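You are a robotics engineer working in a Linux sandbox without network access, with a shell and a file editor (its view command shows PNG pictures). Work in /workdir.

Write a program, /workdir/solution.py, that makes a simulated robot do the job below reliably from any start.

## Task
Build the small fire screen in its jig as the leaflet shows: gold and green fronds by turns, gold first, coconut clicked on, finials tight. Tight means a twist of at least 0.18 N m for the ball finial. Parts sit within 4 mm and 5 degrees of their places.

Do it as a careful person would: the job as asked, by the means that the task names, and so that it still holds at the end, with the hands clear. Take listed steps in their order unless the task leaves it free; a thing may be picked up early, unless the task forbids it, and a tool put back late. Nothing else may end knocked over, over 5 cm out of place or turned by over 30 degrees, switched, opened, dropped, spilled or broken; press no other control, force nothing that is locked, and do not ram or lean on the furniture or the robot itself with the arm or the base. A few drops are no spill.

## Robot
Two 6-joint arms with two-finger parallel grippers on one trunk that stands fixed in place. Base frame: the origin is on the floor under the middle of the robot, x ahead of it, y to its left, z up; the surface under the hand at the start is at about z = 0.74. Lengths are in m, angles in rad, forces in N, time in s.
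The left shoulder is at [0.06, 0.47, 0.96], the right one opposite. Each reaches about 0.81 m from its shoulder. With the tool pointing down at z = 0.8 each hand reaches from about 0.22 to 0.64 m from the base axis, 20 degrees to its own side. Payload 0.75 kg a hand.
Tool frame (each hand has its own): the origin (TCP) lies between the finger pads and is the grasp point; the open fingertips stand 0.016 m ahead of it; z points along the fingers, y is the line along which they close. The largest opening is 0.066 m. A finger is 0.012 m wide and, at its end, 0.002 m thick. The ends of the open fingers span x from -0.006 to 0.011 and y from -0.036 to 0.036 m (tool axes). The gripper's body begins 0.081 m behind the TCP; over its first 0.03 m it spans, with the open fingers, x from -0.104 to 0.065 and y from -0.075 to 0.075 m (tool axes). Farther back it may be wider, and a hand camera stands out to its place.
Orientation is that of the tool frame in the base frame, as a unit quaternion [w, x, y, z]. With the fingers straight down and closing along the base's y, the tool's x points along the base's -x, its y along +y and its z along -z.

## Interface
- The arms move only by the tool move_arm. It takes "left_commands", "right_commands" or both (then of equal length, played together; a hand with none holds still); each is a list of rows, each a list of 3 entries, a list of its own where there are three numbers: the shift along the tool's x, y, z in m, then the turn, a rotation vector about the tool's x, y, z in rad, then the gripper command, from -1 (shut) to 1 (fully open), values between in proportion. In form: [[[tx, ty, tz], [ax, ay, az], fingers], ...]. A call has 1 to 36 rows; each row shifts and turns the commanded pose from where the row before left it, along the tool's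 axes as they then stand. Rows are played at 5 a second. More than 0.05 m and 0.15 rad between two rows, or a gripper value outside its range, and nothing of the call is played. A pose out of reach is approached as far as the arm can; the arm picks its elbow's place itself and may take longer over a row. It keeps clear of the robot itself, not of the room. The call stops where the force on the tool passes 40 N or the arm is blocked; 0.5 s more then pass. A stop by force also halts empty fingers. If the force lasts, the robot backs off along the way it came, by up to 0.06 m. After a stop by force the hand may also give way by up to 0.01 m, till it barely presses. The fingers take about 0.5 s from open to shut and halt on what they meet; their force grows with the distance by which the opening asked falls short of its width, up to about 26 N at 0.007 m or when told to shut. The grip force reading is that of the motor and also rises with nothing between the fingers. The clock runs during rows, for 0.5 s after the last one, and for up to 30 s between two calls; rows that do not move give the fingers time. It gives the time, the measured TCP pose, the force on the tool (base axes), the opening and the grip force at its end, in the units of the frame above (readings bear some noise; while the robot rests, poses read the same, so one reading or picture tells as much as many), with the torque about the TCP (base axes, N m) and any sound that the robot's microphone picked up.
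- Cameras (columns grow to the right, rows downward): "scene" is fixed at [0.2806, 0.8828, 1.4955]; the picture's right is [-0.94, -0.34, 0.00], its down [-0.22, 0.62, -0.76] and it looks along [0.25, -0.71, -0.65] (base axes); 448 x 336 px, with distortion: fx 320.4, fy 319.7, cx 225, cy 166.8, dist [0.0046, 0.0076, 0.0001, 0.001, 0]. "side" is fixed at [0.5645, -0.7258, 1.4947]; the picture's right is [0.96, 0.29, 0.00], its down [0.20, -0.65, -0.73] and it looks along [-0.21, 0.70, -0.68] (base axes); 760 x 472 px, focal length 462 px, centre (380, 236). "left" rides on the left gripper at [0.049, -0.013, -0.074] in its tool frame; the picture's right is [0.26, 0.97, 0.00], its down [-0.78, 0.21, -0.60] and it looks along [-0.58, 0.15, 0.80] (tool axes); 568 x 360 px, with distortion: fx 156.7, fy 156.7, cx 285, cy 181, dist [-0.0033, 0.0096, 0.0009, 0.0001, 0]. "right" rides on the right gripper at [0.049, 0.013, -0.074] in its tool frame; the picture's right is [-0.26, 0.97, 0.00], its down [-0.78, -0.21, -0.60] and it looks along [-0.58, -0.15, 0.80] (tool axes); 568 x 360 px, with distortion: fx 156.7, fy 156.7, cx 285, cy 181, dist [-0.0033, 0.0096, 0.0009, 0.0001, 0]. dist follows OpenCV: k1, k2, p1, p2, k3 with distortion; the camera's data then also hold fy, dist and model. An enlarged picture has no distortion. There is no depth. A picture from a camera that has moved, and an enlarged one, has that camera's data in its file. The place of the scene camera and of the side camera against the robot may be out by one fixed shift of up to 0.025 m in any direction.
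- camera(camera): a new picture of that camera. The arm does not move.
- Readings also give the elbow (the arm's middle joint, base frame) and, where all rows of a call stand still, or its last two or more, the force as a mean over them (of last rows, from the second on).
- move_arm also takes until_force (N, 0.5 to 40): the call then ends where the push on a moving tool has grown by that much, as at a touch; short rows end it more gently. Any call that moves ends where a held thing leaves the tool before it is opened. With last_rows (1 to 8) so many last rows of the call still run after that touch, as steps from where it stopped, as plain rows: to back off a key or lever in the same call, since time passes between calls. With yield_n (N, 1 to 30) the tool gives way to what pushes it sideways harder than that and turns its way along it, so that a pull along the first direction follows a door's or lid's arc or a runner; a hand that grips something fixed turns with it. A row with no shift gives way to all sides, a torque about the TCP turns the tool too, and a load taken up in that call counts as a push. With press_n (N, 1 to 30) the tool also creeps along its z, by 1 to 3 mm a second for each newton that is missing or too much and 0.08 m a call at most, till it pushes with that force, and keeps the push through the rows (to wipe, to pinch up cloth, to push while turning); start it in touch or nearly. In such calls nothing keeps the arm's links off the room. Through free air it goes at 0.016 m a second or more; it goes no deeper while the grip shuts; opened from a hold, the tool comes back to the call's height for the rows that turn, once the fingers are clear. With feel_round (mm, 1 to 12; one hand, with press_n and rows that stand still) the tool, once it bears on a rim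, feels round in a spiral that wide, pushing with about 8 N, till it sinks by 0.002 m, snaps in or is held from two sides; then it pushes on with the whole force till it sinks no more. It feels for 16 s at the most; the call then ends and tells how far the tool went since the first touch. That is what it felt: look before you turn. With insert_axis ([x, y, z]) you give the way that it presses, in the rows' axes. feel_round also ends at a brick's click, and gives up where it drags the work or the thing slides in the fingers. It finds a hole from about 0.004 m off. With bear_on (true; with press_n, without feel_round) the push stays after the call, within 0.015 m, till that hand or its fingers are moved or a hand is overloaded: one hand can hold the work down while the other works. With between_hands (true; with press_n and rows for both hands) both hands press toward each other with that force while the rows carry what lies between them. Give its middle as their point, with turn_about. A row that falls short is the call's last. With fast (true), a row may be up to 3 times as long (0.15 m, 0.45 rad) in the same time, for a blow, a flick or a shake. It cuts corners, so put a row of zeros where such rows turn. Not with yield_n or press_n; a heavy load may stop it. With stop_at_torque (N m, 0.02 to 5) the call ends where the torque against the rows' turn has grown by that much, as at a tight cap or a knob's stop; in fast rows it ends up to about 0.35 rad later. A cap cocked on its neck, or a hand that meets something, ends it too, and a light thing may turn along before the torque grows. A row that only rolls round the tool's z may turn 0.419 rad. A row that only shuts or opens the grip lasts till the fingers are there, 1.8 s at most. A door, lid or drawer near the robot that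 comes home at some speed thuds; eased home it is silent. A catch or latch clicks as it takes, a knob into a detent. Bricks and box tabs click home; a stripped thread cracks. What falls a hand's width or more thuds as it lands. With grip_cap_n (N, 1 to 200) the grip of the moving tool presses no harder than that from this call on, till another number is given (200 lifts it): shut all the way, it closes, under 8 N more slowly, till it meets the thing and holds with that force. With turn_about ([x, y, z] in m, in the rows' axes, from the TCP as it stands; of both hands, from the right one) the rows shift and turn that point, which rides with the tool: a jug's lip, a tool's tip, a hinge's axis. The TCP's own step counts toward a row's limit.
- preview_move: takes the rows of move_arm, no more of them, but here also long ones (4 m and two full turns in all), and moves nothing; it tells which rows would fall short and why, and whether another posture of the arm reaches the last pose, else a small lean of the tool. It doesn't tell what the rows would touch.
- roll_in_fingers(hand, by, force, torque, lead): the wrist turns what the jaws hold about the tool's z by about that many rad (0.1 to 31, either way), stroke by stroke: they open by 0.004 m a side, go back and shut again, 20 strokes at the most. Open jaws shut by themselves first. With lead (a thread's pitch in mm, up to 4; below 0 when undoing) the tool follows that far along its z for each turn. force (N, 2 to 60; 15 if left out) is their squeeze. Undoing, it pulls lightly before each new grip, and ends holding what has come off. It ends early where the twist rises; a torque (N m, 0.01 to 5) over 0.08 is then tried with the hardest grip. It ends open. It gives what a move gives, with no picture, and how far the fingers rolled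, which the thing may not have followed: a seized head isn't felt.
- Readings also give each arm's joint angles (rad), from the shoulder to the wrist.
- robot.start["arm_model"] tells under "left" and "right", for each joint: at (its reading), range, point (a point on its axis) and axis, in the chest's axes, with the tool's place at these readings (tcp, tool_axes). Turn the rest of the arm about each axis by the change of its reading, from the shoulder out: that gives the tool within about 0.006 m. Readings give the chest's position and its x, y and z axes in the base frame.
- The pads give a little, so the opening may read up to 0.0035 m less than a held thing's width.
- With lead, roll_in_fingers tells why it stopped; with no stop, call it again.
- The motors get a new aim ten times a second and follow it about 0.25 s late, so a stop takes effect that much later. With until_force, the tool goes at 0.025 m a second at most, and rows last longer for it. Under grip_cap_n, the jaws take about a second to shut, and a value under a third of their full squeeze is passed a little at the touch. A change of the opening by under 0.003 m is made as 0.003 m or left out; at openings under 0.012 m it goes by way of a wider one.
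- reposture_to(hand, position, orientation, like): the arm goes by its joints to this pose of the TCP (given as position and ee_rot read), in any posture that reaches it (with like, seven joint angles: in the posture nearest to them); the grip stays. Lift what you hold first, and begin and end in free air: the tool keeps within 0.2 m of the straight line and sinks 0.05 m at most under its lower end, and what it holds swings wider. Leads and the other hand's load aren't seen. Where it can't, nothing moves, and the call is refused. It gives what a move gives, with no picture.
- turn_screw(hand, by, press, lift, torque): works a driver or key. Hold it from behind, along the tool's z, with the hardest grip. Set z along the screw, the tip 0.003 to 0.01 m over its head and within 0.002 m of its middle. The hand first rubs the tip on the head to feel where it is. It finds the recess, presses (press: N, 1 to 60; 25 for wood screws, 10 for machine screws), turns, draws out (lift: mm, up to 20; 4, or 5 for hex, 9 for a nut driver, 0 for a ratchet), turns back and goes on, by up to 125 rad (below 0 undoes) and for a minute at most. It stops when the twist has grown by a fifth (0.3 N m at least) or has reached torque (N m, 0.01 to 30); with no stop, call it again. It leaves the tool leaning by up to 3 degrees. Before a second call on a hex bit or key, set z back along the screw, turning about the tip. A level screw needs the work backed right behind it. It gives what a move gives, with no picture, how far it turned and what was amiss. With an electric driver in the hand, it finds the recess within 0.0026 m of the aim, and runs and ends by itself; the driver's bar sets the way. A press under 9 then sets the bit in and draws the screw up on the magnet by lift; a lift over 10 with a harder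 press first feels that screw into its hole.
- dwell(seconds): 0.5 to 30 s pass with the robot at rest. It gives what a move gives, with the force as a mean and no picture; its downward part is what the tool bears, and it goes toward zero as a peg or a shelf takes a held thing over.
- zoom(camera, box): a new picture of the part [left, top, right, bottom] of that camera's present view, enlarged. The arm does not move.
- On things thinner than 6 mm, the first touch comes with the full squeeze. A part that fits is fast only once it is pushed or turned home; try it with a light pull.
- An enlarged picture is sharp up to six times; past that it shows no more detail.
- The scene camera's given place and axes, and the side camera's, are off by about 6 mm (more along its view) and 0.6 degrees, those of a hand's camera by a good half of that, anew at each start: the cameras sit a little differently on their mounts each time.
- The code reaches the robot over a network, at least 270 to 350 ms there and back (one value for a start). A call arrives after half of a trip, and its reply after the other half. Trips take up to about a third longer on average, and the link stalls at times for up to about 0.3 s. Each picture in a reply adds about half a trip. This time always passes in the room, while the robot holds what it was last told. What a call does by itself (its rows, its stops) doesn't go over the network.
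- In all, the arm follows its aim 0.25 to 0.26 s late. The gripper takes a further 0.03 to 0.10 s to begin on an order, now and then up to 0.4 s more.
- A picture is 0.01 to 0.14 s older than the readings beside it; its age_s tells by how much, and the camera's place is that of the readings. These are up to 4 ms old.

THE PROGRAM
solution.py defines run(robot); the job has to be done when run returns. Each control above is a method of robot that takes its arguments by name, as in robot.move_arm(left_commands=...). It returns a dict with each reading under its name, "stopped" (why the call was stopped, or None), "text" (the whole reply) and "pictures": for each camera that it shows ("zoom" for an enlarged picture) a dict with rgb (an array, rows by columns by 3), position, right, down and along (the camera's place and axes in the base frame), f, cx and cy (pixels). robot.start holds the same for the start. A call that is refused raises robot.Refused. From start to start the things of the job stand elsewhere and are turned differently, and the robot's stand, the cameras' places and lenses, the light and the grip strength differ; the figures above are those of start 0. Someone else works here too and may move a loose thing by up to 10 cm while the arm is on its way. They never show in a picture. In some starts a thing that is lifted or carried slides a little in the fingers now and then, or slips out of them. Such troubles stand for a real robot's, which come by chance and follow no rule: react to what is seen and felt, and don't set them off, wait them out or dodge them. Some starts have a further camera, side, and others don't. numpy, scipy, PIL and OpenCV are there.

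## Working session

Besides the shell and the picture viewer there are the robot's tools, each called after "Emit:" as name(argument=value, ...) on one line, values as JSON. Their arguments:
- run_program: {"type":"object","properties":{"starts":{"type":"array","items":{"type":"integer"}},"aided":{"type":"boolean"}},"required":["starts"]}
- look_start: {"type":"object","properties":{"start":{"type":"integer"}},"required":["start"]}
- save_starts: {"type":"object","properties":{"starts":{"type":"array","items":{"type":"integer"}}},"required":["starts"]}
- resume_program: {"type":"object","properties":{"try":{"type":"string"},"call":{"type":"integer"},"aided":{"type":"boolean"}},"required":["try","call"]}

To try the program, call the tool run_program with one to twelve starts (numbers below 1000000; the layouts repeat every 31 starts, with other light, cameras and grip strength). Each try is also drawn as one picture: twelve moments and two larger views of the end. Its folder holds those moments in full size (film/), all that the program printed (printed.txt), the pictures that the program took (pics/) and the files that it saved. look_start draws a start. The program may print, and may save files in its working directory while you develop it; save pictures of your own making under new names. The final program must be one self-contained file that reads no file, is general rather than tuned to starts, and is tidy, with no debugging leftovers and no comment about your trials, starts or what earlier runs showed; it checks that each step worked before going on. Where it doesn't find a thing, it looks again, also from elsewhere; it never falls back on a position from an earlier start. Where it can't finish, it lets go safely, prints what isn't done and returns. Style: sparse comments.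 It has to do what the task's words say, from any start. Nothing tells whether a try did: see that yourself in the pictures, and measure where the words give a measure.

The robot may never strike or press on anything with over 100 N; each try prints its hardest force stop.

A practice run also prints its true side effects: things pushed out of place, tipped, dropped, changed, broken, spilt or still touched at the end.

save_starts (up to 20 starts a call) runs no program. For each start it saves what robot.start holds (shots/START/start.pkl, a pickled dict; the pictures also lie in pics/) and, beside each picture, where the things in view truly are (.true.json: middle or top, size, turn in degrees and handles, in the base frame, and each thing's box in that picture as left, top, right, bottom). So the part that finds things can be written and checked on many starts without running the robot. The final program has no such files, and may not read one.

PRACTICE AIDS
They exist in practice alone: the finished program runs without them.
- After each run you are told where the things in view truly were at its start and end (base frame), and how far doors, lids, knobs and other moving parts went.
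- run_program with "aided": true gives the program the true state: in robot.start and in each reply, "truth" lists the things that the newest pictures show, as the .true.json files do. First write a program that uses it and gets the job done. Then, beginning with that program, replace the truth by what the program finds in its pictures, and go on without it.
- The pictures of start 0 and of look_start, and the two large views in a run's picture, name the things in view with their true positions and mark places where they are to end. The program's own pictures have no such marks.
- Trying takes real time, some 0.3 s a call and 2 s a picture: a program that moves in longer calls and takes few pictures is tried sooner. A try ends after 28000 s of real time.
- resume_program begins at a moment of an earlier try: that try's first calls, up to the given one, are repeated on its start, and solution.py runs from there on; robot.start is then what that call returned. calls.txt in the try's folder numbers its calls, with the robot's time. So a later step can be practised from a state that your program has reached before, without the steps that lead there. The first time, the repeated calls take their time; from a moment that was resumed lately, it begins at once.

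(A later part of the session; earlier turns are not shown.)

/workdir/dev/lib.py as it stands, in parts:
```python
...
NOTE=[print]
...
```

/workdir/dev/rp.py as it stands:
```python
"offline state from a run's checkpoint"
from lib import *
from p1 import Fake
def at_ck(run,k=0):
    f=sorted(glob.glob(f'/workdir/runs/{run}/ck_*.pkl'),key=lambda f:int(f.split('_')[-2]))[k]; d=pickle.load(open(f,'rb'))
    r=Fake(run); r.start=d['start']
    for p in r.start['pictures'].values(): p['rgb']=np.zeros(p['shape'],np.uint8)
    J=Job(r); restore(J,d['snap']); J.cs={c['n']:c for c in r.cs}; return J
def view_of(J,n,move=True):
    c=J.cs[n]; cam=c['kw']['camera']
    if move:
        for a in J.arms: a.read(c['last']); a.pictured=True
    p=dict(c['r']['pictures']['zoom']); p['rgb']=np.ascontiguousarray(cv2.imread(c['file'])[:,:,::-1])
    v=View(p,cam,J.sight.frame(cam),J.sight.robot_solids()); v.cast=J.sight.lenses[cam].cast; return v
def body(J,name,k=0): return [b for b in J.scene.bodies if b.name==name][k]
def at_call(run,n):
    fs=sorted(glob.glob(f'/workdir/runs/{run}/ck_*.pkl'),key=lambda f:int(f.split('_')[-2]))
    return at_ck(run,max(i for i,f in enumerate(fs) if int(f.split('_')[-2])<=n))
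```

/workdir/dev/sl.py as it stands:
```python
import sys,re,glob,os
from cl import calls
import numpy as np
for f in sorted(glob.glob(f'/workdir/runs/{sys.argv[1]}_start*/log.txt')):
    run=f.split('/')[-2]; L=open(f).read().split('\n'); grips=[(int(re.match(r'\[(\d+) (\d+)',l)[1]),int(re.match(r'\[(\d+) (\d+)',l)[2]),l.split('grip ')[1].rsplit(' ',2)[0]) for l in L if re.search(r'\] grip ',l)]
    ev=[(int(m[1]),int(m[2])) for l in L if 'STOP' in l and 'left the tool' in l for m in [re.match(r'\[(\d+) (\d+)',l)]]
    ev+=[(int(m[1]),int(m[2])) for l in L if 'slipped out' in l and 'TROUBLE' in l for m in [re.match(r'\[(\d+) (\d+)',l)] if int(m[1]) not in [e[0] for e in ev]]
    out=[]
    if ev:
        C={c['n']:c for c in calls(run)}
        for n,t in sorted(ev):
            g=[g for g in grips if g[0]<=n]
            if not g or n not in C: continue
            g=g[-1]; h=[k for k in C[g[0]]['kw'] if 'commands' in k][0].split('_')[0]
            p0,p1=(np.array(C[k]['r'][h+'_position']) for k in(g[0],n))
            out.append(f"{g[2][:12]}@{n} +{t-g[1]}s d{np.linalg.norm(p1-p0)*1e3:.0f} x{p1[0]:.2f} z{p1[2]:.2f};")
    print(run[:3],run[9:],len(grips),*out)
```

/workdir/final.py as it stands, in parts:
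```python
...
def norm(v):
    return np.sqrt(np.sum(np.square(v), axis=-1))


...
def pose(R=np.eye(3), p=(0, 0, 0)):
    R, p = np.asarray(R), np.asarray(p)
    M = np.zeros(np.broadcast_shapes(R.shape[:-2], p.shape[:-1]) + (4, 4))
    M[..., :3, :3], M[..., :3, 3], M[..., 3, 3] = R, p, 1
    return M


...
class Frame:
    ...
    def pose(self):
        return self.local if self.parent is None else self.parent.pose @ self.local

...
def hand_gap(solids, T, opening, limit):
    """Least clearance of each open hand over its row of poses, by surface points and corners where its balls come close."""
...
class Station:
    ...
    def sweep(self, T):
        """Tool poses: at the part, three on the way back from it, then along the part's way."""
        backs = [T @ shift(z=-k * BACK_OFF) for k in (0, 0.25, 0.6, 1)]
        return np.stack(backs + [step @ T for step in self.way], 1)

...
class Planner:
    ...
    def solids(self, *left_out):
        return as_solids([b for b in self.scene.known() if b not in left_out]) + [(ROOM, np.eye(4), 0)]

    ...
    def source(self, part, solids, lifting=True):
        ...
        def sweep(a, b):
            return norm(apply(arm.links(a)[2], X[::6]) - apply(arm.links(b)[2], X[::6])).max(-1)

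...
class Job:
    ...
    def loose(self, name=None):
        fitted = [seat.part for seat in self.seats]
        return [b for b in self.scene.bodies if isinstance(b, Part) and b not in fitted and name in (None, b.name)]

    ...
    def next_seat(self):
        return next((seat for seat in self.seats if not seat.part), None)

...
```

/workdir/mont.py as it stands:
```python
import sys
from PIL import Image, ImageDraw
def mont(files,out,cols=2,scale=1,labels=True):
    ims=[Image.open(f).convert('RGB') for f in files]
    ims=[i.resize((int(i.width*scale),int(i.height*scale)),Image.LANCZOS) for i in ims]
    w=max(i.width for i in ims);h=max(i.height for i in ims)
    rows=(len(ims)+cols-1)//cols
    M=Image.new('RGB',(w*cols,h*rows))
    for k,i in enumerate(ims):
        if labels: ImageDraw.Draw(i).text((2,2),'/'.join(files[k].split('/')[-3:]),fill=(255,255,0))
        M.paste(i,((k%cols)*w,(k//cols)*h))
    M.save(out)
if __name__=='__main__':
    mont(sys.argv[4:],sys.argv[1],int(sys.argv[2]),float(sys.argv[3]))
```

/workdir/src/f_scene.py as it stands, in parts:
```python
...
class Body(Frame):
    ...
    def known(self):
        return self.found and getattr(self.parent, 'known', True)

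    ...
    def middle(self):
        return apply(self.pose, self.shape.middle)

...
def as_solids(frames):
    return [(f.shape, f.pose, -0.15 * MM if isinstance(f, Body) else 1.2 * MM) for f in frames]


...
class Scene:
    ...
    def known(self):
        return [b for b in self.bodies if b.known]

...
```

```bash
cd /workdir && cat src/g_plan.py | tail -c +29501; cat src/h_kit.py src/i_motion.py
```

```text
# ---------------------------------------------------------------- the kit

FROND_KINDS = 'drooping', 'arching', 'rising', 'upright'
SPINDLE_Y, TRUNK_TOP, SPINDLE_TOP, HUB = 29.9, 98.7, 170.4, 8.0


def at(x=0.0, y=0.0, z=0.0, R=np.eye(3)):
    return pose(R, np.array([x, y, z]) * MM)


def both_ways(*azimuths):
    return [a + half for a in azimuths for half in (0, 180)]


def foot_holds():
    pin = [Hold(at(z=70), 12.8, AROUND, (2, 10)), Hold(at(z=83), 12.8, AROUND, (2, 10), 0.4)]
    return [*pin, Hold(at(z=38), 23.8, AROUND, (8,), 0.5), *[Hold(at(x, 0, 26), 7.6, (0, 180), (9,), 1) for x in (-30, 30)]]


def rail_holds(low, high):
    """Round the bar, the more aslant the shallower so as to miss the channel, or across bar and channel."""
    slants = [(4, (2,)), (12, (2, 7)), (24, (7, 10)), (30, (9, 11)), (36, (11, 12.5))]
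    holds = []
    for y in range(-60, 61, 15):
        holds += [Hold(at(0, y, 12.1, rx(90 * DEG)), 21.8, both_ways(90 - a, 90 + a), depths, a / 24) for a, depths in slants]
        holds.append(Hold(at(0, y, (low + high) / 2, rx(90 * DEG)), high - low, (0, 180), (6,), 5))
    return holds


def trunk_holds():
    flats = both_ways(0, 15, 75, 90, 105, 165)
    stations = [(0, 8, 2, 22.5), (1.3, 20, 11, 22.2), (7.6, 40, 21, 21.2), (16.6, 60, 28, 20.4), (27.2, 80, 23, 19.4)]
    stem = [Hold(at(0, y, z, rx(-lean * DEG)), width, AROUND, (4, 11), max(40 - z, 0) / 20) for y, z, lean, width in stations]
    return [*stem, Hold(at(z=-16), 10.2, flats, (11,), 2), *[Hold(at(0, SPINDLE_Y, z), 7.2, flats, (10,), 2) for z in (108, 125)]]


def frond_holds(kind, side):
    """Round the hub, on its faces or the blade's; a frond that lies flat also aslant or by the blade's edges."""
    stations, slants = spline(FROND_RIBS[kind], 9), np.array([0, 18, -18, 36, -36]) * DEG
    rib = stations[:, :3] * (1, side, 1)
    holds = [Hold(at(z=HUB - 1.2), 20.8, both_ways(*range(50, 131, 10)), (10,))]
    holds += [Hold(at(z=HUB / 2, R=rx(np.pi / 2 + a)), HUB * np.cos(a) + 20.8 * np.sin(abs(a)), (0, 180), (8, 13),
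                   2 + 25 * abs(a), a == 0) for a in slants]
    for k in range(1, 7):
        along = unit(rib[k + 1] - rib[k - 1])
        across = unit(cross(EX, along))
        frame = at(*rib[k], np.column_stack([across, cross(along, across), along]))
        if k < 6:
            holds.append(Hold(frame, 5, (0, 180), (6,), 4 + 0.6 * k))
        holds += [Hold(frame @ pose(ry(a)), 2 * stations[k, 3] / np.cos(a) + 14 * np.tan(abs(a)) + 3, (90, 270), (11.5, 14),
                       20 + 15 * abs(a) + 2 * abs(k - 3), False) for a in slants]
    return holds


def upright_holds():
    return [Hold(at(z=z), 21.6, AROUND, (2,), cost) for z, cost in ((50, 2.5), (90, 0.3), (130, 0), (180, 0.4))]


def panel_holds():
    return [Hold(at(x, 0, 198.4), 4.8, (0, 180), (0, 7), abs(x) / 100) for x in range(-50, 51, 10)]


def finial_holds():
    return [Hold(at(z=27.6), 26.6, AROUND, (4,)), Hold(at(z=20.5, R=rx(np.pi / 2)), 41, (0, 180), (9,), 5)]


class Seat:
    """A place in the screen: what goes there, on which hosts, and how far it slides down to get there."""
    most_visits, strictness = 3, (1, 1, 1)

    def __init__(self, name, hosts, offset, symmetry, depth):
        self.name, self.hosts, self.offset, self.depth, self.part = name, hosts, offset, depth * MM, None
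        self.spins, self.visits = pose(rz(np.arange(symmetry) * 2 * np.pi / symmetry)), 0

    def pose(self, height=0.0):
        ends = [(host.part.pose if host.part else host.pose()) @ self.offset @ shift(z=height) for host in self.hosts]
        if len(ends) == 1:
            return ends[0]
        left, right = (M[:3, 3] for M in ends)
        y = unit(left - right)
        x = unit(cross(y, EZ))
        return pose(np.column_stack([x, y, cross(x, y)]), (left + right) / 2)

    def targets(self):
        return self.pose() @ self.spins

    def approach(self):
        """Moves of the seated part to the poses by which it comes, the nearest first."""
        return np.array([shift(-8 * MM * (len(self.hosts) - 1), 0, self.depth + 10 * MM)])

    def way(self, daring):
        """All moves of the seated part that the hand must be able to make."""
        return np.concatenate([upward(self.depth + 3 * MM), self.approach()])

    def resumed(self, part, daring):
        """Targets and way for a part that is partway in."""
        return self.pose() @ pose(rz([yaw_of(inv(self.pose()) @ part.pose)])), self.way(daring)

    def misfit(self, M):
        """Height of a pose above the seat, its distance from the seat's axis, and its turn."""
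        D = inv(self.pose()) @ M
        turn = tilt_of(D) if len(self.spins) > 2 else norm(rotvec(D @ self.spins)).min()
        return D[2, 3], norm(D[:2, 3] * self.strictness[:2]), turn * self.strictness[2]

    def fits(self, M, within=None):
        """Whether a pose is in line with the seat and no higher above it than within, or than pictures can tell."""
        (height, aside, turn), droops = self.misfit(M), 'frond' in self.name
        return height < (within or (3.5 + 2 * droops) * MM) and aside < 3.5 * MM and turn < (11 + 5 * droops) * DEG

    def bears(self, part):
        """Whether a part has been left partway in, and is better pushed on than drawn out."""
        hosted = part.known and isinstance(part.parent, Body)
        return hosted and self.visits < self.most_visits and self.fits(part.pose, self.depth + MM)


class CoconutSeat(Seat):
    most_visits, strictness = np.inf, (0.4, 0.4, 1)


class PanelSeat(Seat):
    most_visits, strictness = np.inf, (0.4, 0.8, 0.7)

    def resumed(self, part, daring):
        return part.pose[None], upward(4 * MM)

    def targets(self):
        """The panel may lean toward the robot where the arm would not reach otherwise."""
        return np.concatenate([self.pose() @ pose(rx(-lean * DEG)) @ self.spins for lean in range(13)])

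    def approach(self):
        """The panel slides in between the left upright and the tree, and then turns into line."""
        pivot = apply(self.pose(), 0.04 * EX)
        turns = [shift(z=self.depth + lift * MM) @ turn_about(yaw * DEG * EZ, pivot) for yaw, lift in ((7, 9), (20, 35))]
        return np.array(turns + [pose(p=rz(20 * DEG) @ EY * d) @ turns[-1] for d in (0.05, 0.12, 0.2, 0.31)])


class TopSeat(Seat):
    most_visits, strictness = 6, (0.45, 0.8, 0.8)


class FinialSeat(Seat):
    most_visits, strictness = np.inf, (0.4, 0.4, 1)

    def way(self, daring):
        half = np.interp(daring, (0, 3 * MM), (36, 12)) * DEG
        strokes = [turn_about(share * half * EZ, self.pose()[:3, 3]) for share in (0.5, 1, 0.5, 0, -0.5, -1)]
        return np.concatenate([super().way(daring), strokes])


def stock(scene):
    """Adds fixtures and parts to the scene, the racked ones in their places on the racks."""
    def fixture(name, lofts):
        scene.bodies.append(Body(scene.belief, name, Shape(lofts)))
        return scene.bodies[-1]

    def part(name, lofts, weight, holds, rack=None, place=None, sunk=0, stands=False):
        new = Part(scene.belief, name, Shape(lofts), weight, holds, stands)
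        if rack:
            new.put(rack, place, doubt(0.4, 0.3))
            new.found, new.sunk = True, sunk * MM
        scene.bodies.append(new)

    rack = fixture('rail rack', rail_rack_shape())
    scene.jig = fixture('jig', jig_shape())
    part('socketed rail', socketed_rail_shape(), 4.2, rail_holds(1.2, 43.1), rack, at(45, 0, 35), 33)
    part('plain rail', plain_rail_shape(), 3.1, rail_holds(-11, 23), rack, at(-45, 0, 35), 33)
    for colour, side, lofts in (('green', -1, green_rack_shape()), ('gold', 1, gold_rack_shape())):
        rack = fixture(colour + ' rack', lofts)
        for kind, (x, z) in enumerate(FROND_POSTS):
            place = at(x, 0, z + 0.4, rx(-side * 2.5 * DEG))
            part(f'{FROND_KINDS[kind]} {colour} frond', frond_shape(kind, side), 0.2, frond_holds(kind, side), rack, place, 13)
    rack = fixture('foot rack', foot_rack_shape())
    for x, y in UPRIGHT_PEGS:
        part('upright', upright_shape(), 2.0, upright_holds(), rack, at(x, y, 18), 22, stands=True)
    part('panel', panel_shape(), 5.8, panel_holds(), fixture('panel rack', panel_rack_shape()), at(z=18), 37)
    fixture('easel', easel_shape())
    part('trunk', trunk_shape(), 1.4, trunk_holds())
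    for _ in range(2):
        part('foot', foot_shape(), 2.4, foot_holds())
    for _ in range(2):
        part('finial', finial_shape(), 0.4, finial_holds(), stands=True)
    part('coconut', coconut_shape(), 0.2, [Hold(at(z=15), 22, AROUND, (6, 11))], stands=True)


def leaflet(jig):
    """The seats in the order of assembly."""
    base = Seat('jig', [], None, 1, 0)
    base.part = jig
    feet = [Seat('foot', [base], at(0, y, 8.6), 2, 22) for y in (160, -160)]
    rail = Seat('socketed rail', feet, at(z=44.2), 1, 50)
    trunk = Seat('trunk', [rail], at(-42.1, -88, 28.8), 1, 27)
    names = [f'{kind} {colour} frond' for kind in FROND_KINDS for colour in ('gold', 'green')]
    *heights, crown = TRUNK_TOP + HUB * np.arange(9)
    fronds = [Seat(name, [trunk], at(0, SPINDLE_Y, z), 1, SPINDLE_TOP - z) for name, z in zip(names, heights)]
    coconut = CoconutSeat('coconut', [trunk], at(0, SPINDLE_Y, crown + 3), 18, SPINDLE_TOP - crown)
    uprights = [Seat('upright', [foot], at(z=68.4), 18, 26) for foot in feet]
    panel = PanelSeat('panel', [rail], at(z=22.4, R=rz(90 * DEG)), 2, 20)
    top = TopSeat('plain rail', uprights, at(z=201.4), 2, 34)
    finials = [FinialSeat('finial', [upright], at(z=227.5), 54, 8) for upright in uprights]
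    return [*feet, rail, trunk, *fronds, coconut, *uprights, panel, top, *finials]
# ---------------------------------------------------------------- moving

def aim(place, heading, pitch, roll=0):
    return pose(rz(heading * DEG) @ ry(np.pi - pitch * DEG) @ rz(roll * DEG), place)


def lookouts(side):
    """Tool poses from which a hand's camera covers its half of the table; the last one is where it rests."""
    return [aim((0.30, 0.20 * side, 1.15), -20 * side, 20), aim((0.50, 0.30 * side, 1.15), -20 * side, 20, 140 * side),
            aim((0.46, 0.56 * side, 1.12), -60 * side, 25), aim((0.36, 0.55 * side, 1.15), 0, 15),
            aim((0.24, 0.36 * side, 1.10), -45 * side, 45)]


def apart(A, B):
    """Distance and angle between two poses."""
    D = inv(A) @ B
    return norm(D[:3, 3]), norm(rotvec(D))


class Motion:
    def __init__(self, robot, planner):
        self.robot, self.planner, self.arms, self.heard = robot, planner, planner.arms, ''

    def call(self, control, **arguments):
        try:
            reply = control(**arguments)
        except self.robot.Refused as refusal:
            raise Trouble(f'a move was refused: {refusal}')
        for arm in self.arms:
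            arm.read(reply)
            if arm.held and arm.width < max(1.5 * MM, arm.grip.firm * (arm.grip.width - 0.017)):
                arm.held.attach(self.planner.scene.ground, 0)
                arm.held.found, arm.held, reply['stopped'] = False, None, f'the {arm.held.name} slipped out'
        self.heard += reply['text']
        return reply

    def play(self, paths, opening=None, **options):
        """Plays joint paths of one or both arms; the fingers go to the opening halfway through."""
        count = max(map(len, paths.values()))
        for first in range(0, count, 36):
            steps, rows = range(first, min(first + 36, count)), {}
            for arm, path in paths.items():
                openings = [arm.opening if opening is None or k < count // 2 else opening for k in steps]
                rows[arm.name + '_commands'] = arm.rows([path[min(k, len(path) - 1)] for k in steps], openings)
            reply = self.call(self.robot.move_arm, **rows, **options)
            if reply['stopped']:
                for arm in paths:
                    arm.push = np.zeros(6)
                    arm.settle(1)
                if options and any(cause in reply['stopped'] for cause in ('torque', 'left the tool')):
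                    break
                raise Trouble(f'a move was stopped: {reply["stopped"]}')
        track(paths, reply)  #dev
        return reply

    def sweep(self, goals, trust=0.5):
        """Takes both arms straight to these joint angles, high above the table."""
        self.play({arm: paced([arm.q, q], 0.04) for arm, q in zip(self.arms, goals)})
        for arm in self.arms:
            arm.settle(trust)

    def travel(self, arm, T, bend=1, opening=None):
        goal, path = arm.solve(T, np.sign(bend)), []
        if leeway(goal) < -0.02:
            raise Trouble(f'the {arm.name} arm does not reach')
        corners = self.planner.route(arm, goal, max(arm.width, opening or 0))
        for a, b in zip(corners, corners[1:]):
            if a[4] * b[4] > 0:
                path += paced([a, b], 0.03 if arm.held else 0.04)
                continue
            if path:
                self.play({arm: path})
            M, path = arm_links(b)[2], [b]
            self.call(self.robot.reposture_to, hand=arm.name, position=(M[:3, 3] + arm.shoulder).tolist(),
                      orientation=np.roll(Rotation.from_matrix(M[:3, :3]).as_quat(), 1).tolist(),
                      like=np.insert(b * arm.signs, 2, 0).tolist())
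            arm.settle(1)
        self.play({arm: path}, opening)
        note('travel', arm.name, len(corners), len(path), miss(arm.tool.pose, T), arm.q)  #dev
        arm.settle(0.35)

    def line(self, arm, poses, pace):
        steps, last = [], arm.tool.pose
        for T in poses:
            distance, angle = apart(last, T)
            count = int(max(distance / pace, angle / min(0.11, 10 * pace))) + 1
            steps += [blend(last, T, (k + 1) / count) for k in range(count)]
            last = T
        path = arm.solve(np.array(steps))
        if leeway(path).min() < -0.09 or np.abs(np.diff([arm.q, *path], axis=0)).max() > 0.8:
            raise Trouble(f'the {arm.name} arm cannot follow a straight line')
        return [*path, path[-1]]

    def glide(self, arm, poses, pace=0.012, push=0.0, **options):
        """Moves the tool along straight lines through these poses, pushing upward by so many newtons."""
        path = self.line(arm, poses, pace)
        arm.push[5] = push
        reply = self.play({arm: path}, **options)
        arm.push[5] = 0
        note('  glide', push, miss(arm.tool.pose, poses[-1]), np.array(reply[arm.name + '_wrist_force']), np.array(reply[arm.name + '_wrist_torque']), sounds(reply))  #dev
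        return reply

    def home_in(self, arm, goal, point=np.zeros(3)):
        """Brings a point that rides on the free tool close to where it is with the tool at goal()."""
        for k in range(3):
            T = goal()
            if norm(apply(arm.tool.pose, point) - apply(T, point)) < 1.8 * MM and apart(arm.tool.pose, T)[1] < 1.5 * DEG:
                return
            self.glide(arm, [T])
            if apart(arm.tool.pose, T)[0] > 6 * MM and k:
                return
            arm.settle(0.5)

    def set_fingers(self, arm, opening, force=FULL_GRIP):
        row, arm.opening = [[0, 0, 0], [0, 0, 0], float(2 * min(opening, WIDE_OPEN) / WIDE_OPEN - 1)], opening
        return self.call(self.robot.move_arm, grip_cap_n=force, **{arm.name + '_commands': [row, row]})

    def park(self, *arms):
        for arm in arms:
            T = lookouts(arm.side)[-1]
            if np.abs(arm.q - arm.solve(T, 1)).max() > 0.15:
                self.travel(arm, T, opening=None if arm.held else WIDE_OPEN)
```

```bash
cd /workdir && ./st 018 | cut -c1-200; ./lv 19 180 352 403 230 | grep -v "glide\|^.* -- " | head -70
```

```text
124: 20 [994 2178s c132] END [] | 98 foot has moved;
125: 9 [325 558s c58] ===== arching green frond call 325 | 
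126: 20 [1217 2741s c276] END [] | 321 rising gold frond sticks to gold rack;409 no grip brings upright gold frond to its place;684 plain rail does not sit in its place;741 plain rail does not sit in 
127: 20 [1287 2825s c168] END [] | 448 left arm cannot follow a straight line;464 no clear path for left arm;754 left arm cannot follow a straight line;810 hand is blocked at finial;865 finial does no
129: 20 [2157 4415s c341] END [] | 683 plain rail does not sit in its place;745 plain rail does not sit in its place;795 plain rail does not sit in its place;857 plain rail does not sit in its place;9
130: 20 [1312 2859s c141] END [] | 1062 a move was stopped: stopped in row 20 (left hand): held;1077 a move was stopped: stopped in row 18 (left hand): held;1096 a move was stopped: stopped in row 19 
131: 14 [588 1083s c105] END ['upright'] | 92 a move was stopped: trunk slipped out;111 foot has moved;584 upright is not where it was expected;584 no clear path for left arm;584 no clear path for lef
134: 20 [1067 2308s c151] END [] | 831 a move was stopped: stopped in row 15 (left hand): held ;847 a move was stopped: stopped in row 16 (left hand): held ;
135: 20 [1082 2392s c142] END [] | 839 a move was stopped: stopped in row 23 (left hand): held ;855 a move was stopped: stopped in row 21 (left hand): held ;870 a move was stopped: stopped in row 18 (
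139: 20 [1268 2853s c132] END [] | 
145: 12 [650 1272s c240] END ['finial'] | 323 arching green frond sticks to green rack;345 arching green frond is not where it was expected;359 arching green frond is not seen in fingers;371 arching g
152: 20 [1195 2580s c148] END [] | 414 rising gold frond sticks to gold rack;558 a move was stopped: coconut slipped out;719 panel does not sit in its channel;
352 plan arching green frond [14.55] ['hand over right at [7, -35, 5] tilt 47>48 0.6 0.6', 'fit left at [0, 0, 7] tilt 75>77 1.2 1.1']
356 look arching green frond [dr] [-0.7 0.9 -1.7] [-1.2 2.4 -0.3] arching g:0.84 rail rack:0.98
358 grip arching green frond 19.5 20.8
365 look arching green frond [lds] [0.9 -0.9 -0.1] [0.4 -0.4 -1.3] arching g:0.92 trunk:0.80
368 look arching green frond [ld] [-0.4 -0.1 -0.1] [0.1 0.4 -0.1] arching g:0.82 trunk:0.82
372 level 0 42.4
373 level 0 31.5
374 level 0 16.3
375 level 0 -0.3
378 look arching green frond [ld] [0.3 -0.3 0.1] [-0.5 0. 0.] arching g:0.77 trunk:0.85
378 misfit [1.59 0.35 0.67] [0.1 -0.3 1.6] [-0.7 0.1 -0.1]
382 look arching green frond [ld] [0.2 0.8 0.8] [3.4 2.7 -0.2] arching g:0.71 trunk:0.87
382 misfit [1.96 0.08 3.95] [-0.1 -0. 2.] [2.8 2.7 0.2]
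383 ===== arching green frond call 383 MB 432 470
383 plan rising gold frond [inf inf] []
383 TROUBLE no grip brings the rising gold frond to its place
383 plan rising gold frond [inf inf] []
383 TROUBLE no grip brings the rising gold frond to its place
383 plan rising gold frond [inf inf] []
383 TROUBLE no grip brings the rising gold frond to its place
383 plan rising gold frond [47.64] ['hand over left at [-12, 76, 28] tilt 31>81 0.7 1.5', 'fit right at [0, 0, 7] tilt 55>85 0.7 1.1']
387 look rising gold frond [ld] [1.4 -2.8 0.6] [-0.4 0.6 -0.5] rising go:0.88 easel:0.99
390 grip rising gold frond 24.8 24.3
393 look rising gold frond [ld] [-3.7 -4.4 -5.2] [-2.3 -3.8 3.6] rising go:0.87 easel:0.92
394 STOP move_arm stopped in row 13 (left hand): the held thing left the tool; the coanded pose is now the measured one
394 TROUBLE a move was stopped: the rising gold frond slipped out
402 find rising gold frond [([0.87, 1838.33])] [(1.5, [752, 287, 749]), (1.5, [719, 194, 753]), (1.4, [731, 192, 749]), (1.4, [725, 202, 751]), (1.3, [746, 285, 751]), (1.0, [724, 167, 748])]
402 plan rising gold frond [inf inf] []
402 TROUBLE no grip brings the rising gold frond to its place
403 plan rising gold frond [inf inf] []
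403 TROUBLE no grip brings the rising gold frond to its place
403 plan rising gold frond [inf inf] []
403 TROUBLE no grip brings the rising gold frond to its place
403 plan rising gold frond [inf inf] []
403 TROUBLE no grip brings the rising gold frond to its place
403 plan rising gold frond [inf inf] []
403 TROUBLE no grip brings the rising gold frond to its place
403 plan rising gold frond [inf inf] []
403 TROUBLE no grip brings the rising gold frond to its place
403 plan rising gold frond [inf inf] []
403 TROUBLE no grip brings the rising gold frond to its place
403 plan rising gold frond [inf inf] []
403 TROUBLE no grip brings the rising gold frond to its place
403 plan rising gold frond [inf inf] []
403 TROUBLE no grip brings the rising gold frond to its place
403 plan rising gold frond [inf inf] []
403 TROUBLE no grip brings the rising gold frond to its place
403 plan rising gold frond [inf inf] []
403 TROUBLE no grip brings the rising gold frond to its place
403 plan rising gold frond [inf inf] []
403 TROUBLE no grip brings the rising gold frond to its place
403 plan rising gold frond [inf inf] []
403 TROUBLE no grip brings the rising gold frond to its place
403 plan rising gold frond [inf inf] []
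403 TROUBLE no grip brings the rising gold frond to its place
403 TROUBLE giving up on the rising gold frond
403 END ['rising gold frond']
```

```bash
cd /workdir; rm -f v/*; ls runs/019_start180/look_03[89]* runs/019_start180/film | head -30; ./lv 19 177 255 323 200 | grep -v "glide\|^.* -- " | uniq | head -50
```

```text
runs/019_start180/look_0382_56.jpg
runs/019_start180/look_0387_57.jpg
runs/019_start180/look_0393_58.jpg

runs/019_start180/film:
00_0s.png
01_25s.png
02_59s.png
03_100s.png
04_139s.png
05_176s.png
06_255s.png
07_329s.png
08_411s.png
09_513s.png
10_708s.png
11_792s.png
256 grip drooping green frond 20.1 20.8
259 look drooping green frond [rl] [0.3 -0.2 0.7] [0.6 -0.4 -0.5] drooping :0.74 green rac:0.89
261 STOP move_arm stopped in row 4 (right hand): the held thing left the tool; the coanded pose is now the measured one
261 TROUBLE a move was stopped: the drooping green frond slipped out
265 look drooping green frond [dsr] [0.1 1.3 3.8] [3.3 -3.2 -1.2] drooping :0.10 green rac:0.88
266 look drooping green frond [dsrl] [-1. 0.7 4.3] [-0.3 5.1 0.3] drooping :0.08 green rac:0.88
266 look drooping green frond [dsrl] [5.3 10. -2.3] [10.4 -16.9 -23.6] drooping :0.10 green rac:0.87
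273 find drooping green frond [([0.79, 1896.1]), ([0.39, 1911.29]), ([0.41, 1848.09]), ([0.24, 1759.91]), ([0.4 , 1723.63]), ([0.19, 1657.]), ([0.79, 1900.92])] [(1.8, [574, -189, 771]), (1.6, [647, -
273 plan drooping green frond [inf inf] []
273 TROUBLE no grip brings the drooping green frond to its place
274 plan drooping green frond [inf 52.11] ['hand over right at [0, 0, 4] tilt 11>15 1.1 1.3', 'keep left at [-11, -50, -43] tilt 79>86 1.5 1.4']
277 look drooping green frond [rs] [0.3 -0. -0.] [-0.9 -0.1 -0.2] drooping :0.75 green rac:0.90
283 grip drooping green frond 7.3 18.7
286 look drooping green frond [rs] [-0.3 5.4 1.4] [0.4 10.7 -4.4] drooping :0.14 green rac:0.09
288 look drooping green frond [rsdl] [-0.1 4.3 0.6] [4.2 8.1 -0.8] drooping :0.09 green rac:0.11
288 look drooping green frond [rsdl] [0.9 -2.2 1.9] [2. -4. 36.] drooping :0.80 green rac:0.09
289 STOP move_arm stopped in row 7 (right hand): the held thing left the tool; the coanded pose is now the measured one
289 TROUBLE a move was stopped: the drooping green frond slipped out
290 review green rack
297 find green rack [([0.89, 7969.62])] [(2.2, [459, -163, 740]), (-inf, [460, -164, 739])]
305 find drooping green frond [([0.79, 1717.5]), ([0.49, 1709.25]), ([0.48, 1653.96]), ([0.18, 1485.01]), ([0.43, 1781.98]), ([0.8 , 1707.87])] [(1.8, [515, -202, 769]), (1.7, [574, -147, 759]), (1.3,
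305 plan drooping green frond [inf inf] []
305 TROUBLE no grip brings the drooping green frond to its place
306 plan drooping green frond [37.74] ['hand over right at [-11, -50, -43] tilt 25>49 0.8 0.9', 'fit left at [0, 0, 7] tilt 55>91 1.0 1.0']
309 look drooping green frond [rs] [0.2 0.3 0.1] [0.4 -0.8 1.1] drooping :0.72 green rac:0.86
314 grip drooping green frond 0.0 24.9
316 TROUBLE the fingers missed the drooping green frond
316 plan drooping green frond [inf 57.27] ['hand over right at [-10, -42, -21] tilt 10>51 1.1 1.1', 'keep left at [0, 0, 7] tilt 56>69 0.8 0.6']
319 look drooping green frond [rs] [-4.3 6.4 -1.3] [1.7 0.5 -5.8] drooping :0.62 green rac:0.92
320 look drooping green frond [rsl] [-5.8 6.5 -0.7] [1. 0.3 -6.9] drooping :0.72 green rac:0.94
322 TROUBLE the hand is blocked at the drooping green frond
322 plan drooping green frond [inf inf] []
322 TROUBLE no grip brings the drooping green frond to its place
322 plan drooping green frond [inf inf] []
322 TROUBLE no grip brings the drooping green frond to its place
322 plan drooping green frond [inf inf] []
322 TROUBLE no grip brings the drooping green frond to its place
322 plan drooping green frond [inf inf] []
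322 TROUBLE no grip brings the drooping green frond to its place
322 plan drooping green frond [inf inf] []
322 TROUBLE no grip brings the drooping green frond to its place
322 plan drooping green frond [inf inf] []
322 TROUBLE no grip brings the drooping green frond to its place
322 plan drooping green frond [inf inf] []
322 TROUBLE no grip brings the drooping green frond to its place
322 plan drooping green frond [inf inf] []
322 TROUBLE no grip brings the drooping green frond to its place
322 plan drooping green frond [inf inf] []
322 TROUBLE no grip brings the drooping green frond to its place
322 plan drooping green frond [inf inf] []
```

```bash
cd /workdir && python mont.py v/a.png 1 1 runs/019_start180/look_0387_57.jpg runs/019_start177/look_0277_*.jpg runs/019_start177/look_0309_*.jpg; python -c "
import cv2;print(cv2.imread('/workdir/v/a.png').shape)"; python dev/sl.py '01[789]' 2>&1 | tail -40 | cut -c1-170; grep -n "FROND_RIBS" -A8 src/b_models.py | head -50
```

```text
(1071, 1136, 3)
017 101 31
017 102 25
017 103 28 plain rail@951 +6s d38 x0.61 z0.82;
017 106 26
017 107 41
017 114 2
017 116 26
017 118 18 rising gold @378 +2s d18 x0.71 z0.78; upright@408 +13s d195 x0.37 z0.91;
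017 121 29
017 94 38
017 95 26 plain rail@890 +123s d197 x0.52 z1.09;
017 97 34 socketed rai@135 +3s d49 x0.46 z0.84;
018 124 23
018 125 12
018 126 31 plain rail@708 +118s d328 x0.54 z1.02; plain rail@756 +70s d109 x0.53 z1.02;
018 127 25
018 129 43 plain rail@916 +67s d95 x0.53 z1.02; plain rail@1247 +80s d93 x0.53 z1.02; plain rail@1505 +70s d95 x0.53 z1.02; finial@1919 +21s d18 x0.53 z1.08; finial@1948 
018 130 27 finial@1061 +793s d558 x0.53 z1.08; finial@1076 +23s d13 x0.53 z1.09; finial@1095 +21s d15 x0.53 z1.08; finial@1111 +24s d10 x0.53 z1.08;
018 131 20 trunk@92 +15s d524 x0.43 z0.80;
018 134 28 finial@830 +401s d559 x0.58 z1.09; finial@846 +22s d15 x0.58 z1.09;
018 135 29 finial@838 +353s d536 x0.53 z1.09; finial@854 +24s d15 x0.53 z1.08; finial@869 +16s d14 x0.53 z1.08;
018 139 24
018 145 17
018 152 29 coconut@558 +8s d65 x0.36 z0.83;
019 176 34 finial@1063 +21s d63 x0.55 z1.12;
019 177 10 drooping gre@261 +9s d96 x0.61 z0.96; drooping gre@289 +9s d136 x0.47 z0.87;
019 178 1
019 179 26
019 180 14 rising gold @394 +10s d306 x0.61 z1.05;
019 181 30
019 182 27
019 183 49 trunk@89 +3s d32 x0.59 z0.80;
019 184 0
019 185 28
019 186 0
019 187 31
4:FROND_RIBS = [  # x, y, z and half width along each blade
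5-    [(-3.5, 19.1, 0.9, 8.5), (-7.7, 34.9, -10.5, 15.9), (-10.9, 46.8, -32.3, 13.2), (-11.7, 52.1, -53.8, 8.5),
6-     (-12.7, 50.7, -78.2, 2.0)],
7-    [(4.0, 21.1, 3.8, 5.2), (6.6, 33.8, 5.6, 14.0), (8.8, 63.7, -1.3, 14.4), (8.8, 90.1, -19.5, 9.1),
8-     (7.6, 107.2, -42.6, 1.9)],
9-    [(-3.5, 20.1, 5.3, 7.5), (-7.4, 41.6, 16.1, 14.4), (-10.7, 64.4, 25.9, 12.3), (-12.1, 88.5, 26.8, 8.7),
10-     (-12.0, 112.6, 14.1, 1.8)],
11-    [(4.0, 20.0, 9.3, 6.2), (8.5, 33.9, 30.5, 13.5), (9.5, 46.2, 52.7, 11.0), (9.3, 57.8, 66.4, 7.1),
12-     (8.4, 74.6, 76.6, 1.8)]]
--
115:    stations, colour = spline(FROND_RIBS[kind], 9), GOLD if side > 0 else GREEN
116-    rib, turns = stations[:, :3], bends(stations[:, :3])
117-    blade = [np.array([(0, w, 0), (-0.5, 0, 0), (0, -w, 0), (0.5, 0, 0)]) @ R.T + p
118-             for p, R, w in zip(rib, turns, stations[:, 3])]
119-    stalk = np.array([(0, 8, 4), rib[0]])
120-    lofts = [rod(colour, 10.4, 0, 8), square(colour, (3.75, 8), (3.75, 8.02)), tube(colour, stalk, bends(stalk), [2.4] * 2, 8),
121-             Loft(blade, colour, 0.4), tube(OTHER, rib, turns, [1] * 8, 8)]
122-    return [s.at(R=np.diag([1, side, 1])) for s in lofts]
123-
```

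View /workdir/v/a.png

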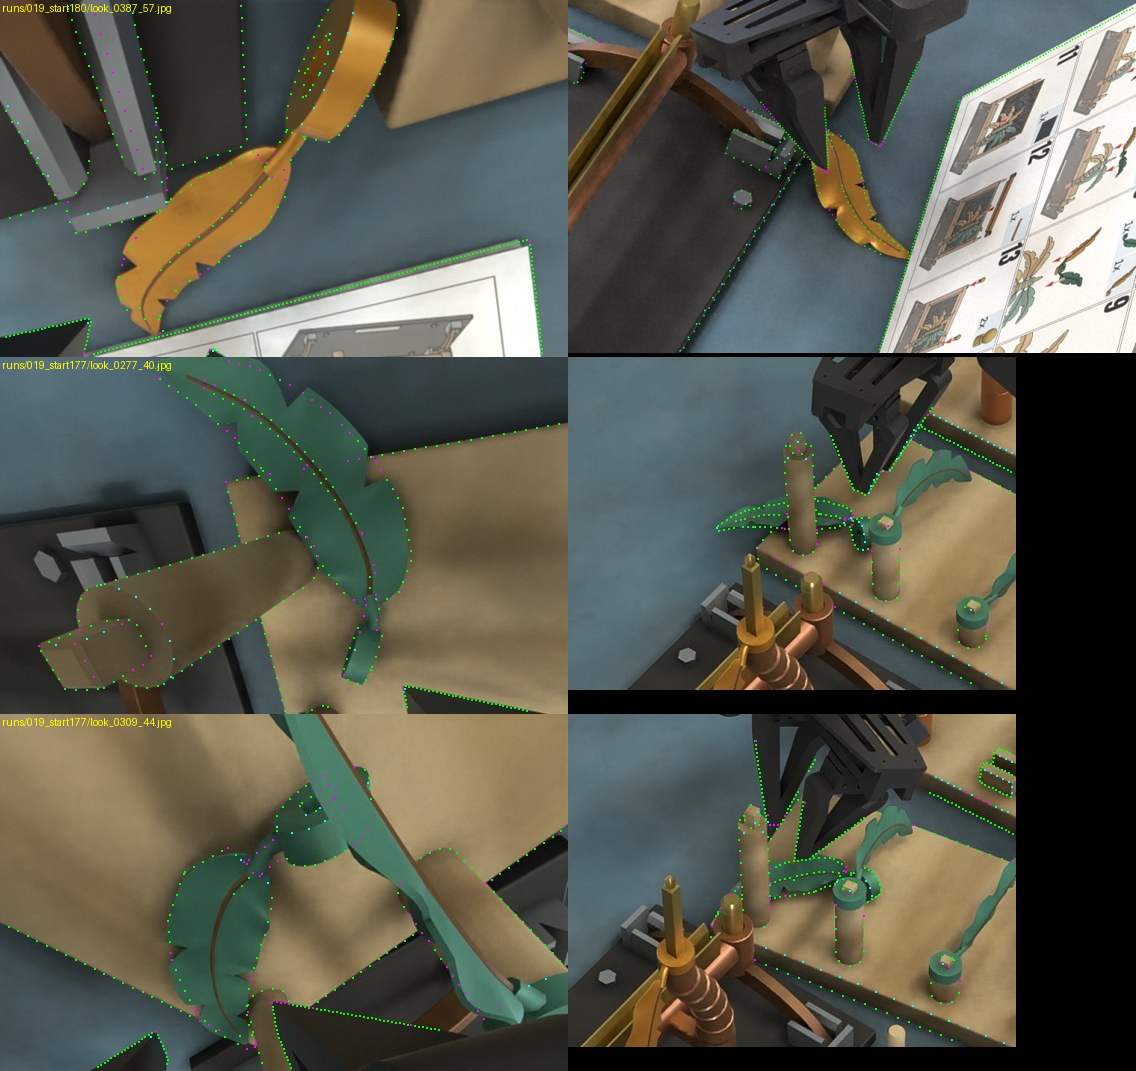

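```bash
cd /workdir/dev && cat > why.py <<'E'
from rp import *
NOTE[0]=print
def why(J,part,firm=True):
    P=J.planner; src=P.source(part,P.solids(part)); G=src.grips
    print('hub',part.pose[:3,3].round(3),'axis',part.pose[:3,2].round(2),'mid',part.middle.round(3),'way',src.way[-1][:3,3].round(3))
    g=np.flatnonzero(np.isfinite(src.cost[:,0])&(G.firm&(norm(G.point[:,:2])<.015) if firm else ~G.firm)); print(len(g),'grips in reach, firm',firm)
    if not len(g): return
    S=src.sweep(part.pose@G.pose[g]); w=G.width[g]+.007
    names=[x for x in J.scene.known() if x is not part and norm(x.middle-part.middle)<.4]
    C=np.array([hand_gap(as_solids([x]),S,w,.011) for x in names]+[hand_gap([(ROOM,np.eye(4),0)],S,w,.011)])
    for k in np.argsort(-C.min(0))[:3]: print(' ',G.arm[g[k]],round(G.width[g[k]]*1e3),(G.point[g[k]]*1e3).round(),S[k,0,:3,2].round(2),round(src.cost[g[k],0],1),{(names[i].name if i<len(names) else 'table'):round(float(C[i,k]*1e3),1) for i in range(len(C)) if C[i,k]<.005})
CASES=(('019_start180',90,'rising gold frond'),('019_start180',383,'rising gold frond'),('019_start180',403,'rising gold frond'),('019_start177',274,'drooping green frond'),('019_start177',306,'drooping green frond'),('019_start177',322,'drooping green frond'),('018_start134',100,None))
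def case(k):
    run,n,name=CASES[k]; J=at_call(run,n); return J,body(J,name) if name else [b for b in J.loose() if b.cocks and b.parent is J.scene.ground][0]
if __name__=='__main__':
  for k in range(len(CASES)):
    J,part=case(k); print(CASES[k][:2],J.next_seat().name); why(J,part); why(J,part,False)
E
python why.py 2>&1 | cut -c1-150; cd ..; python mont.py v/a.png 2 1 runs/019_start180/film/11_792s.png
```

```text
('019_start180', 90) foot
hub [0.67 0.32 0.75] axis [-0.46 -0.88 -0.13] mid [0.7  0.28 0.74] way [0.   0.   0.07]
71 grips in reach, firm True
  0 21 [0. 0. 7.] [ 0.71  0.08 -0.7 ] 1.0 {'jig': 4.3, 'gold rack': -12.0, 'drooping gold frond': -1.5, 'arching gold frond': -10.0, 'trunk': -6.7, 't
  0 21 [0. 0. 7.] [ 0.73  0.18 -0.66] 1.1 {'jig': 1.8, 'gold rack': -14.0, 'arching gold frond': -9.0, 'trunk': -6.8, 'table': -5.1}
  0 21 [0. 0. 7.] [ 0.71  0.08 -0.7 ] 1.1 {'jig': 3.9, 'gold rack': -14.9, 'arching gold frond': -11.8, 'trunk': -3.7, 'table': -4.9}
hub [0.67 0.32 0.75] axis [-0.46 -0.88 -0.13] mid [0.7  0.28 0.74] way [0.   0.   0.07]
529 grips in reach, firm False
  0 33 [-11.  64.  26.] [ 0.45 -0.1  -0.89] 2.1 {'drooping gold frond': 2.4, 'easel': 4.7, 'table': -1.3}
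  0 33 [-11.  64.  26.] [ 0.49 -0.12 -0.86] 1.4 {'jig': 3.0, 'gold rack': -1.2, 'drooping gold frond': -3.5, 'easel': 4.5, 'table': -1.5}
  0 30 [-12.  76.  28.] [ 0.56  0.02 -0.83] 2.3 {'gold rack': -2.2, 'drooping gold frond': -2.8, 'easel': 2.5, 'table': -3.6}
('019_start180', 383) rising gold frond
hub [0.67 0.32 0.75] axis [-0.46 -0.88 -0.13] mid [0.7  0.28 0.74] way [0.   0.   0.07]
71 grips in reach, firm True
  0 21 [0. 0. 7.] [ 0.21 -0.68 -0.71] 1.3 {'gold rack': -16.8, 'table': -4.3}
  0 8 [0. 0. 4.] [ 0.78 -0.33 -0.54] 2.2 {'socketed rail': -3.0, 'gold rack': -18.6, 'upright gold frond': 0.6, 'foot': 2.5, 'table': -1.6}
  0 8 [0. 0. 4.] [ 0.29 -0.01 -0.96] 1.6 {'socketed rail': -2.1, 'gold rack': -19.2, 'foot': -13.9}
hub [0.67 0.32 0.75] axis [-0.46 -0.88 -0.13] mid [0.7  0.28 0.74] way [0.   0.   0.07]
552 grips in reach, firm False
  0 33 [-11.  64.  26.] [ 0.45 -0.1  -0.89] 1.9 {'jig': 4.6, 'socketed rail': 2.4, 'easel': 4.7, 'foot': 3.4, 'table': -1.1}
  0 33 [-11.  64.  26.] [ 0.5  -0.12 -0.86] 1.3 {'jig': 2.4, 'socketed rail': 0.5, 'gold rack': -1.7, 'easel': 4.4, 'foot': 2.0, 'table': -1.3}
  0 24 [-12.  76.  28.] [ 0.49 -0.16 -0.86] 2.3 {'easel': 1.1, 'foot': 3.6, 'table': -2.8}
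('019_start180', 403) rising gold frond
hub [0.75 0.28 0.75] axis [-0.99 -0.05 -0.13] mid [0.74 0.23 0.74] way [0.   0.   0.07]
2 grips in reach, firm True
  0 21 [0. 0. 7.] [ 0.61 -0.52 -0.6 ] 2.1 {'gold rack': -24.9, 'easel': -1.4, 'table': -5.9}
  0 21 [0. 0. 7.] [ 0.61 -0.52 -0.6 ] 2.0 {'socketed rail': -1.6, 'gold rack': -31.8, 'easel': -1.4, 'foot': -1.1, 'table': -5.3}
hub [0.75 0.28 0.75] axis [-0.99 -0.05 -0.13] mid [0.74 0.23 0.74] way [0.   0.   0.07]
6 grips in reach, firm False
  0 19 [0. 0. 4.] [ 0.55 -0.44 -0.71] 2.2 {'gold rack': -20.2, 'easel': -2.0, 'table': 1.8}
  0 19 [0. 0. 4.] [ 0.55 -0.44 -0.71] 2.3 {'gold rack': -23.9, 'easel': -1.9, 'table': 1.4}
  0 19 [0. 0. 4.] [ 0.61 -0.57 -0.55] 2.3 {'gold rack': -24.5, 'easel': -1.9, 'table': -1.8}
('019_start177', 274) drooping green frond
hub [ 0.58 -0.19  0.77] axis [-0.45 -0.87 -0.18] mid [ 0.61 -0.17  0.77] way [0.   0.   0.03]
142 grips in reach, firm True
  1 8 [0. 0. 4.] [-0.11  0.25 -0.96] 0.8 {'green rack': -2.7, 'arching green frond': -2.8}
  1 8 [0. 0. 4.] [-0.01  0.21 -0.98] 0.4 {'green rack': -2.4, 'arching green frond': -2.9}
  1 8 [0. 0. 4.] [ 0.08  0.16 -0.98] 0.3 {'green rack': -1.2, 'arching green frond': -3.0}
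hub [ 0.58 -0.19  0.77] axis [-0.45 -0.87 -0.18] mid [ 0.61 -0.17  0.77] way [0.   0.   0.03]
1822 grips in reach, firm False
  1 52 [ -8. -35. -10.] [-0.01  0.4  -0.92] 1.2 {'green rack': 2.0, 'arching green frond': 2.0}
  1 52 [ -8. -35. -10.] [-0.01  0.4  -0.92] 1.3 {'green rack': 1.9, 'arching green frond': 2.0}
  1 51 [-10. -42. -21.] [ 0.03  0.51 -0.86] 1.3 {'green rack': 0.8, 'upright': 3.3}
('019_start177', 306) drooping green frond
hub [ 0.52 -0.2   0.77] axis [-0.19 -0.98 -0.08] mid [ 0.55 -0.17  0.77] way [0.01 0.   0.07]
156 grips in reach, firm True
  1 8 [0. 0. 4.] [-0.16  0.11 -0.98] 0.3 {'green rack': -7.1, 'arching green frond': -5.7}
  1 8 [0. 0. 4.] [-0.11  0.1  -0.99] 0.3 {'green rack': -2.0, 'arching green frond': -7.1}
  1 8 [0. 0. 4.] [-0.21  0.12 -0.97] 0.5 {'green rack': -7.8, 'arching green frond': -6.4}
hub [ 0.52 -0.2   0.77] axis [-0.19 -0.98 -0.08] mid [ 0.55 -0.17  0.77] way [0.01 0.   0.07]
2346 grips in reach, firm False
  1 46 [-11. -47. -32.] [-0.06  0.17 -0.98] 1.5 {'green rack': 0.1}
  1 46 [-11. -47. -32.] [-0.06  0.22 -0.97] 1.2 {'green rack': -0.2, 'arching green frond': 4.7}
  1 46 [-11. -47. -32.] [-0.06  0.27 -0.96] 1.0 {'green rack': -0.5, 'arching green frond': 4.2}
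('019_start177', 322) drooping green frond
hub [ 0.51 -0.2   0.77] axis [-0.29 -0.95 -0.11] mid [ 0.55 -0.17  0.77] way [0.01 0.   0.07]
158 grips in reach, firm True
  1 8 [0. 0. 4.] [ 0.62 -0.1  -0.78] 0.3 {'green rack': -7.5, 'arching green frond': -7.0, 'rising green frond': -2.4}
  1 8 [0. 0. 4.] [-0.13  0.15 -0.98] 0.3 {'green rack': -6.4, 'arching green frond': -7.7}
  1 8 [0. 0. 4.] [ 0.58 -0.08 -0.81] 0.4 {'green rack': -7.7, 'arching green frond': -7.5, 'rising green frond': -1.6}
hub [ 0.51 -0.2   0.77] axis [-0.29 -0.95 -0.11] mid [ 0.55 -0.17  0.77] way [0.01 0.   0.07]
2485 grips in reach, firm False
  1 46 [-11. -47. -32.] [-0.03  0.2  -0.98] 0.8 {'green rack': -0.7, 'arching green frond': -0.2}
  1 46 [-11. -47. -32.] [-0.03  0.15 -0.99] 1.0 {'green rack': -0.7, 'arching green frond': 0.7}
  1 46 [-11. -47. -32.] [-0.03  0.1  -0.99] 1.3 {'green rack': -0.7, 'arching green frond': 1.5}
('018_start134', 100) foot
hub [0.61 0.39 0.77] axis [0.21 0.97 0.15] mid [0.67 0.4  0.77] way [0.03 0.04 0.07]
89 grips in reach, firm True
  0 21 [0. 0. 7.] [ 0.48 -0.61 -0.62] 1.3 {'gold rack': -5.1, 'drooping gold frond': -0.9, 'arching gold frond': -6.7, 'panel': -3.5, 'trunk': 0.9}
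  0 21 [0. 0. 7.] [ 0.65 -0.35 -0.67] 0.9 {'gold rack': -4.2, 'drooping gold frond': -0.7, 'arching gold frond': -9.3, 'panel': -0.3}
  0 8 [0. 0. 4.] [ 0.15  0.12 -0.98] 0.3 {'gold rack': -5.2, 'drooping gold frond': -5.8, 'arching gold frond': -9.7}
hub [0.61 0.39 0.77] axis [0.21 0.97 0.15] mid [0.67 0.4  0.77] way [0.03 0.04 0.07]
1587 grips in reach, firm False
  0 19 [0. 0. 4.] [ 0.47 -0.41 -0.78] 0.4 {'gold rack': 3.4, 'arching gold frond': -5.1}
  0 19 [0. 0. 4.] [ 0.39 -0.3  -0.87] 0.3 {'gold rack': 4.0, 'arching gold frond': -5.6}
  0 19 [0. 0. 4.] [ 0.45 -0.37 -0.81] 0.4 {'gold rack': 3.6, 'arching gold frond': -5.9}
```

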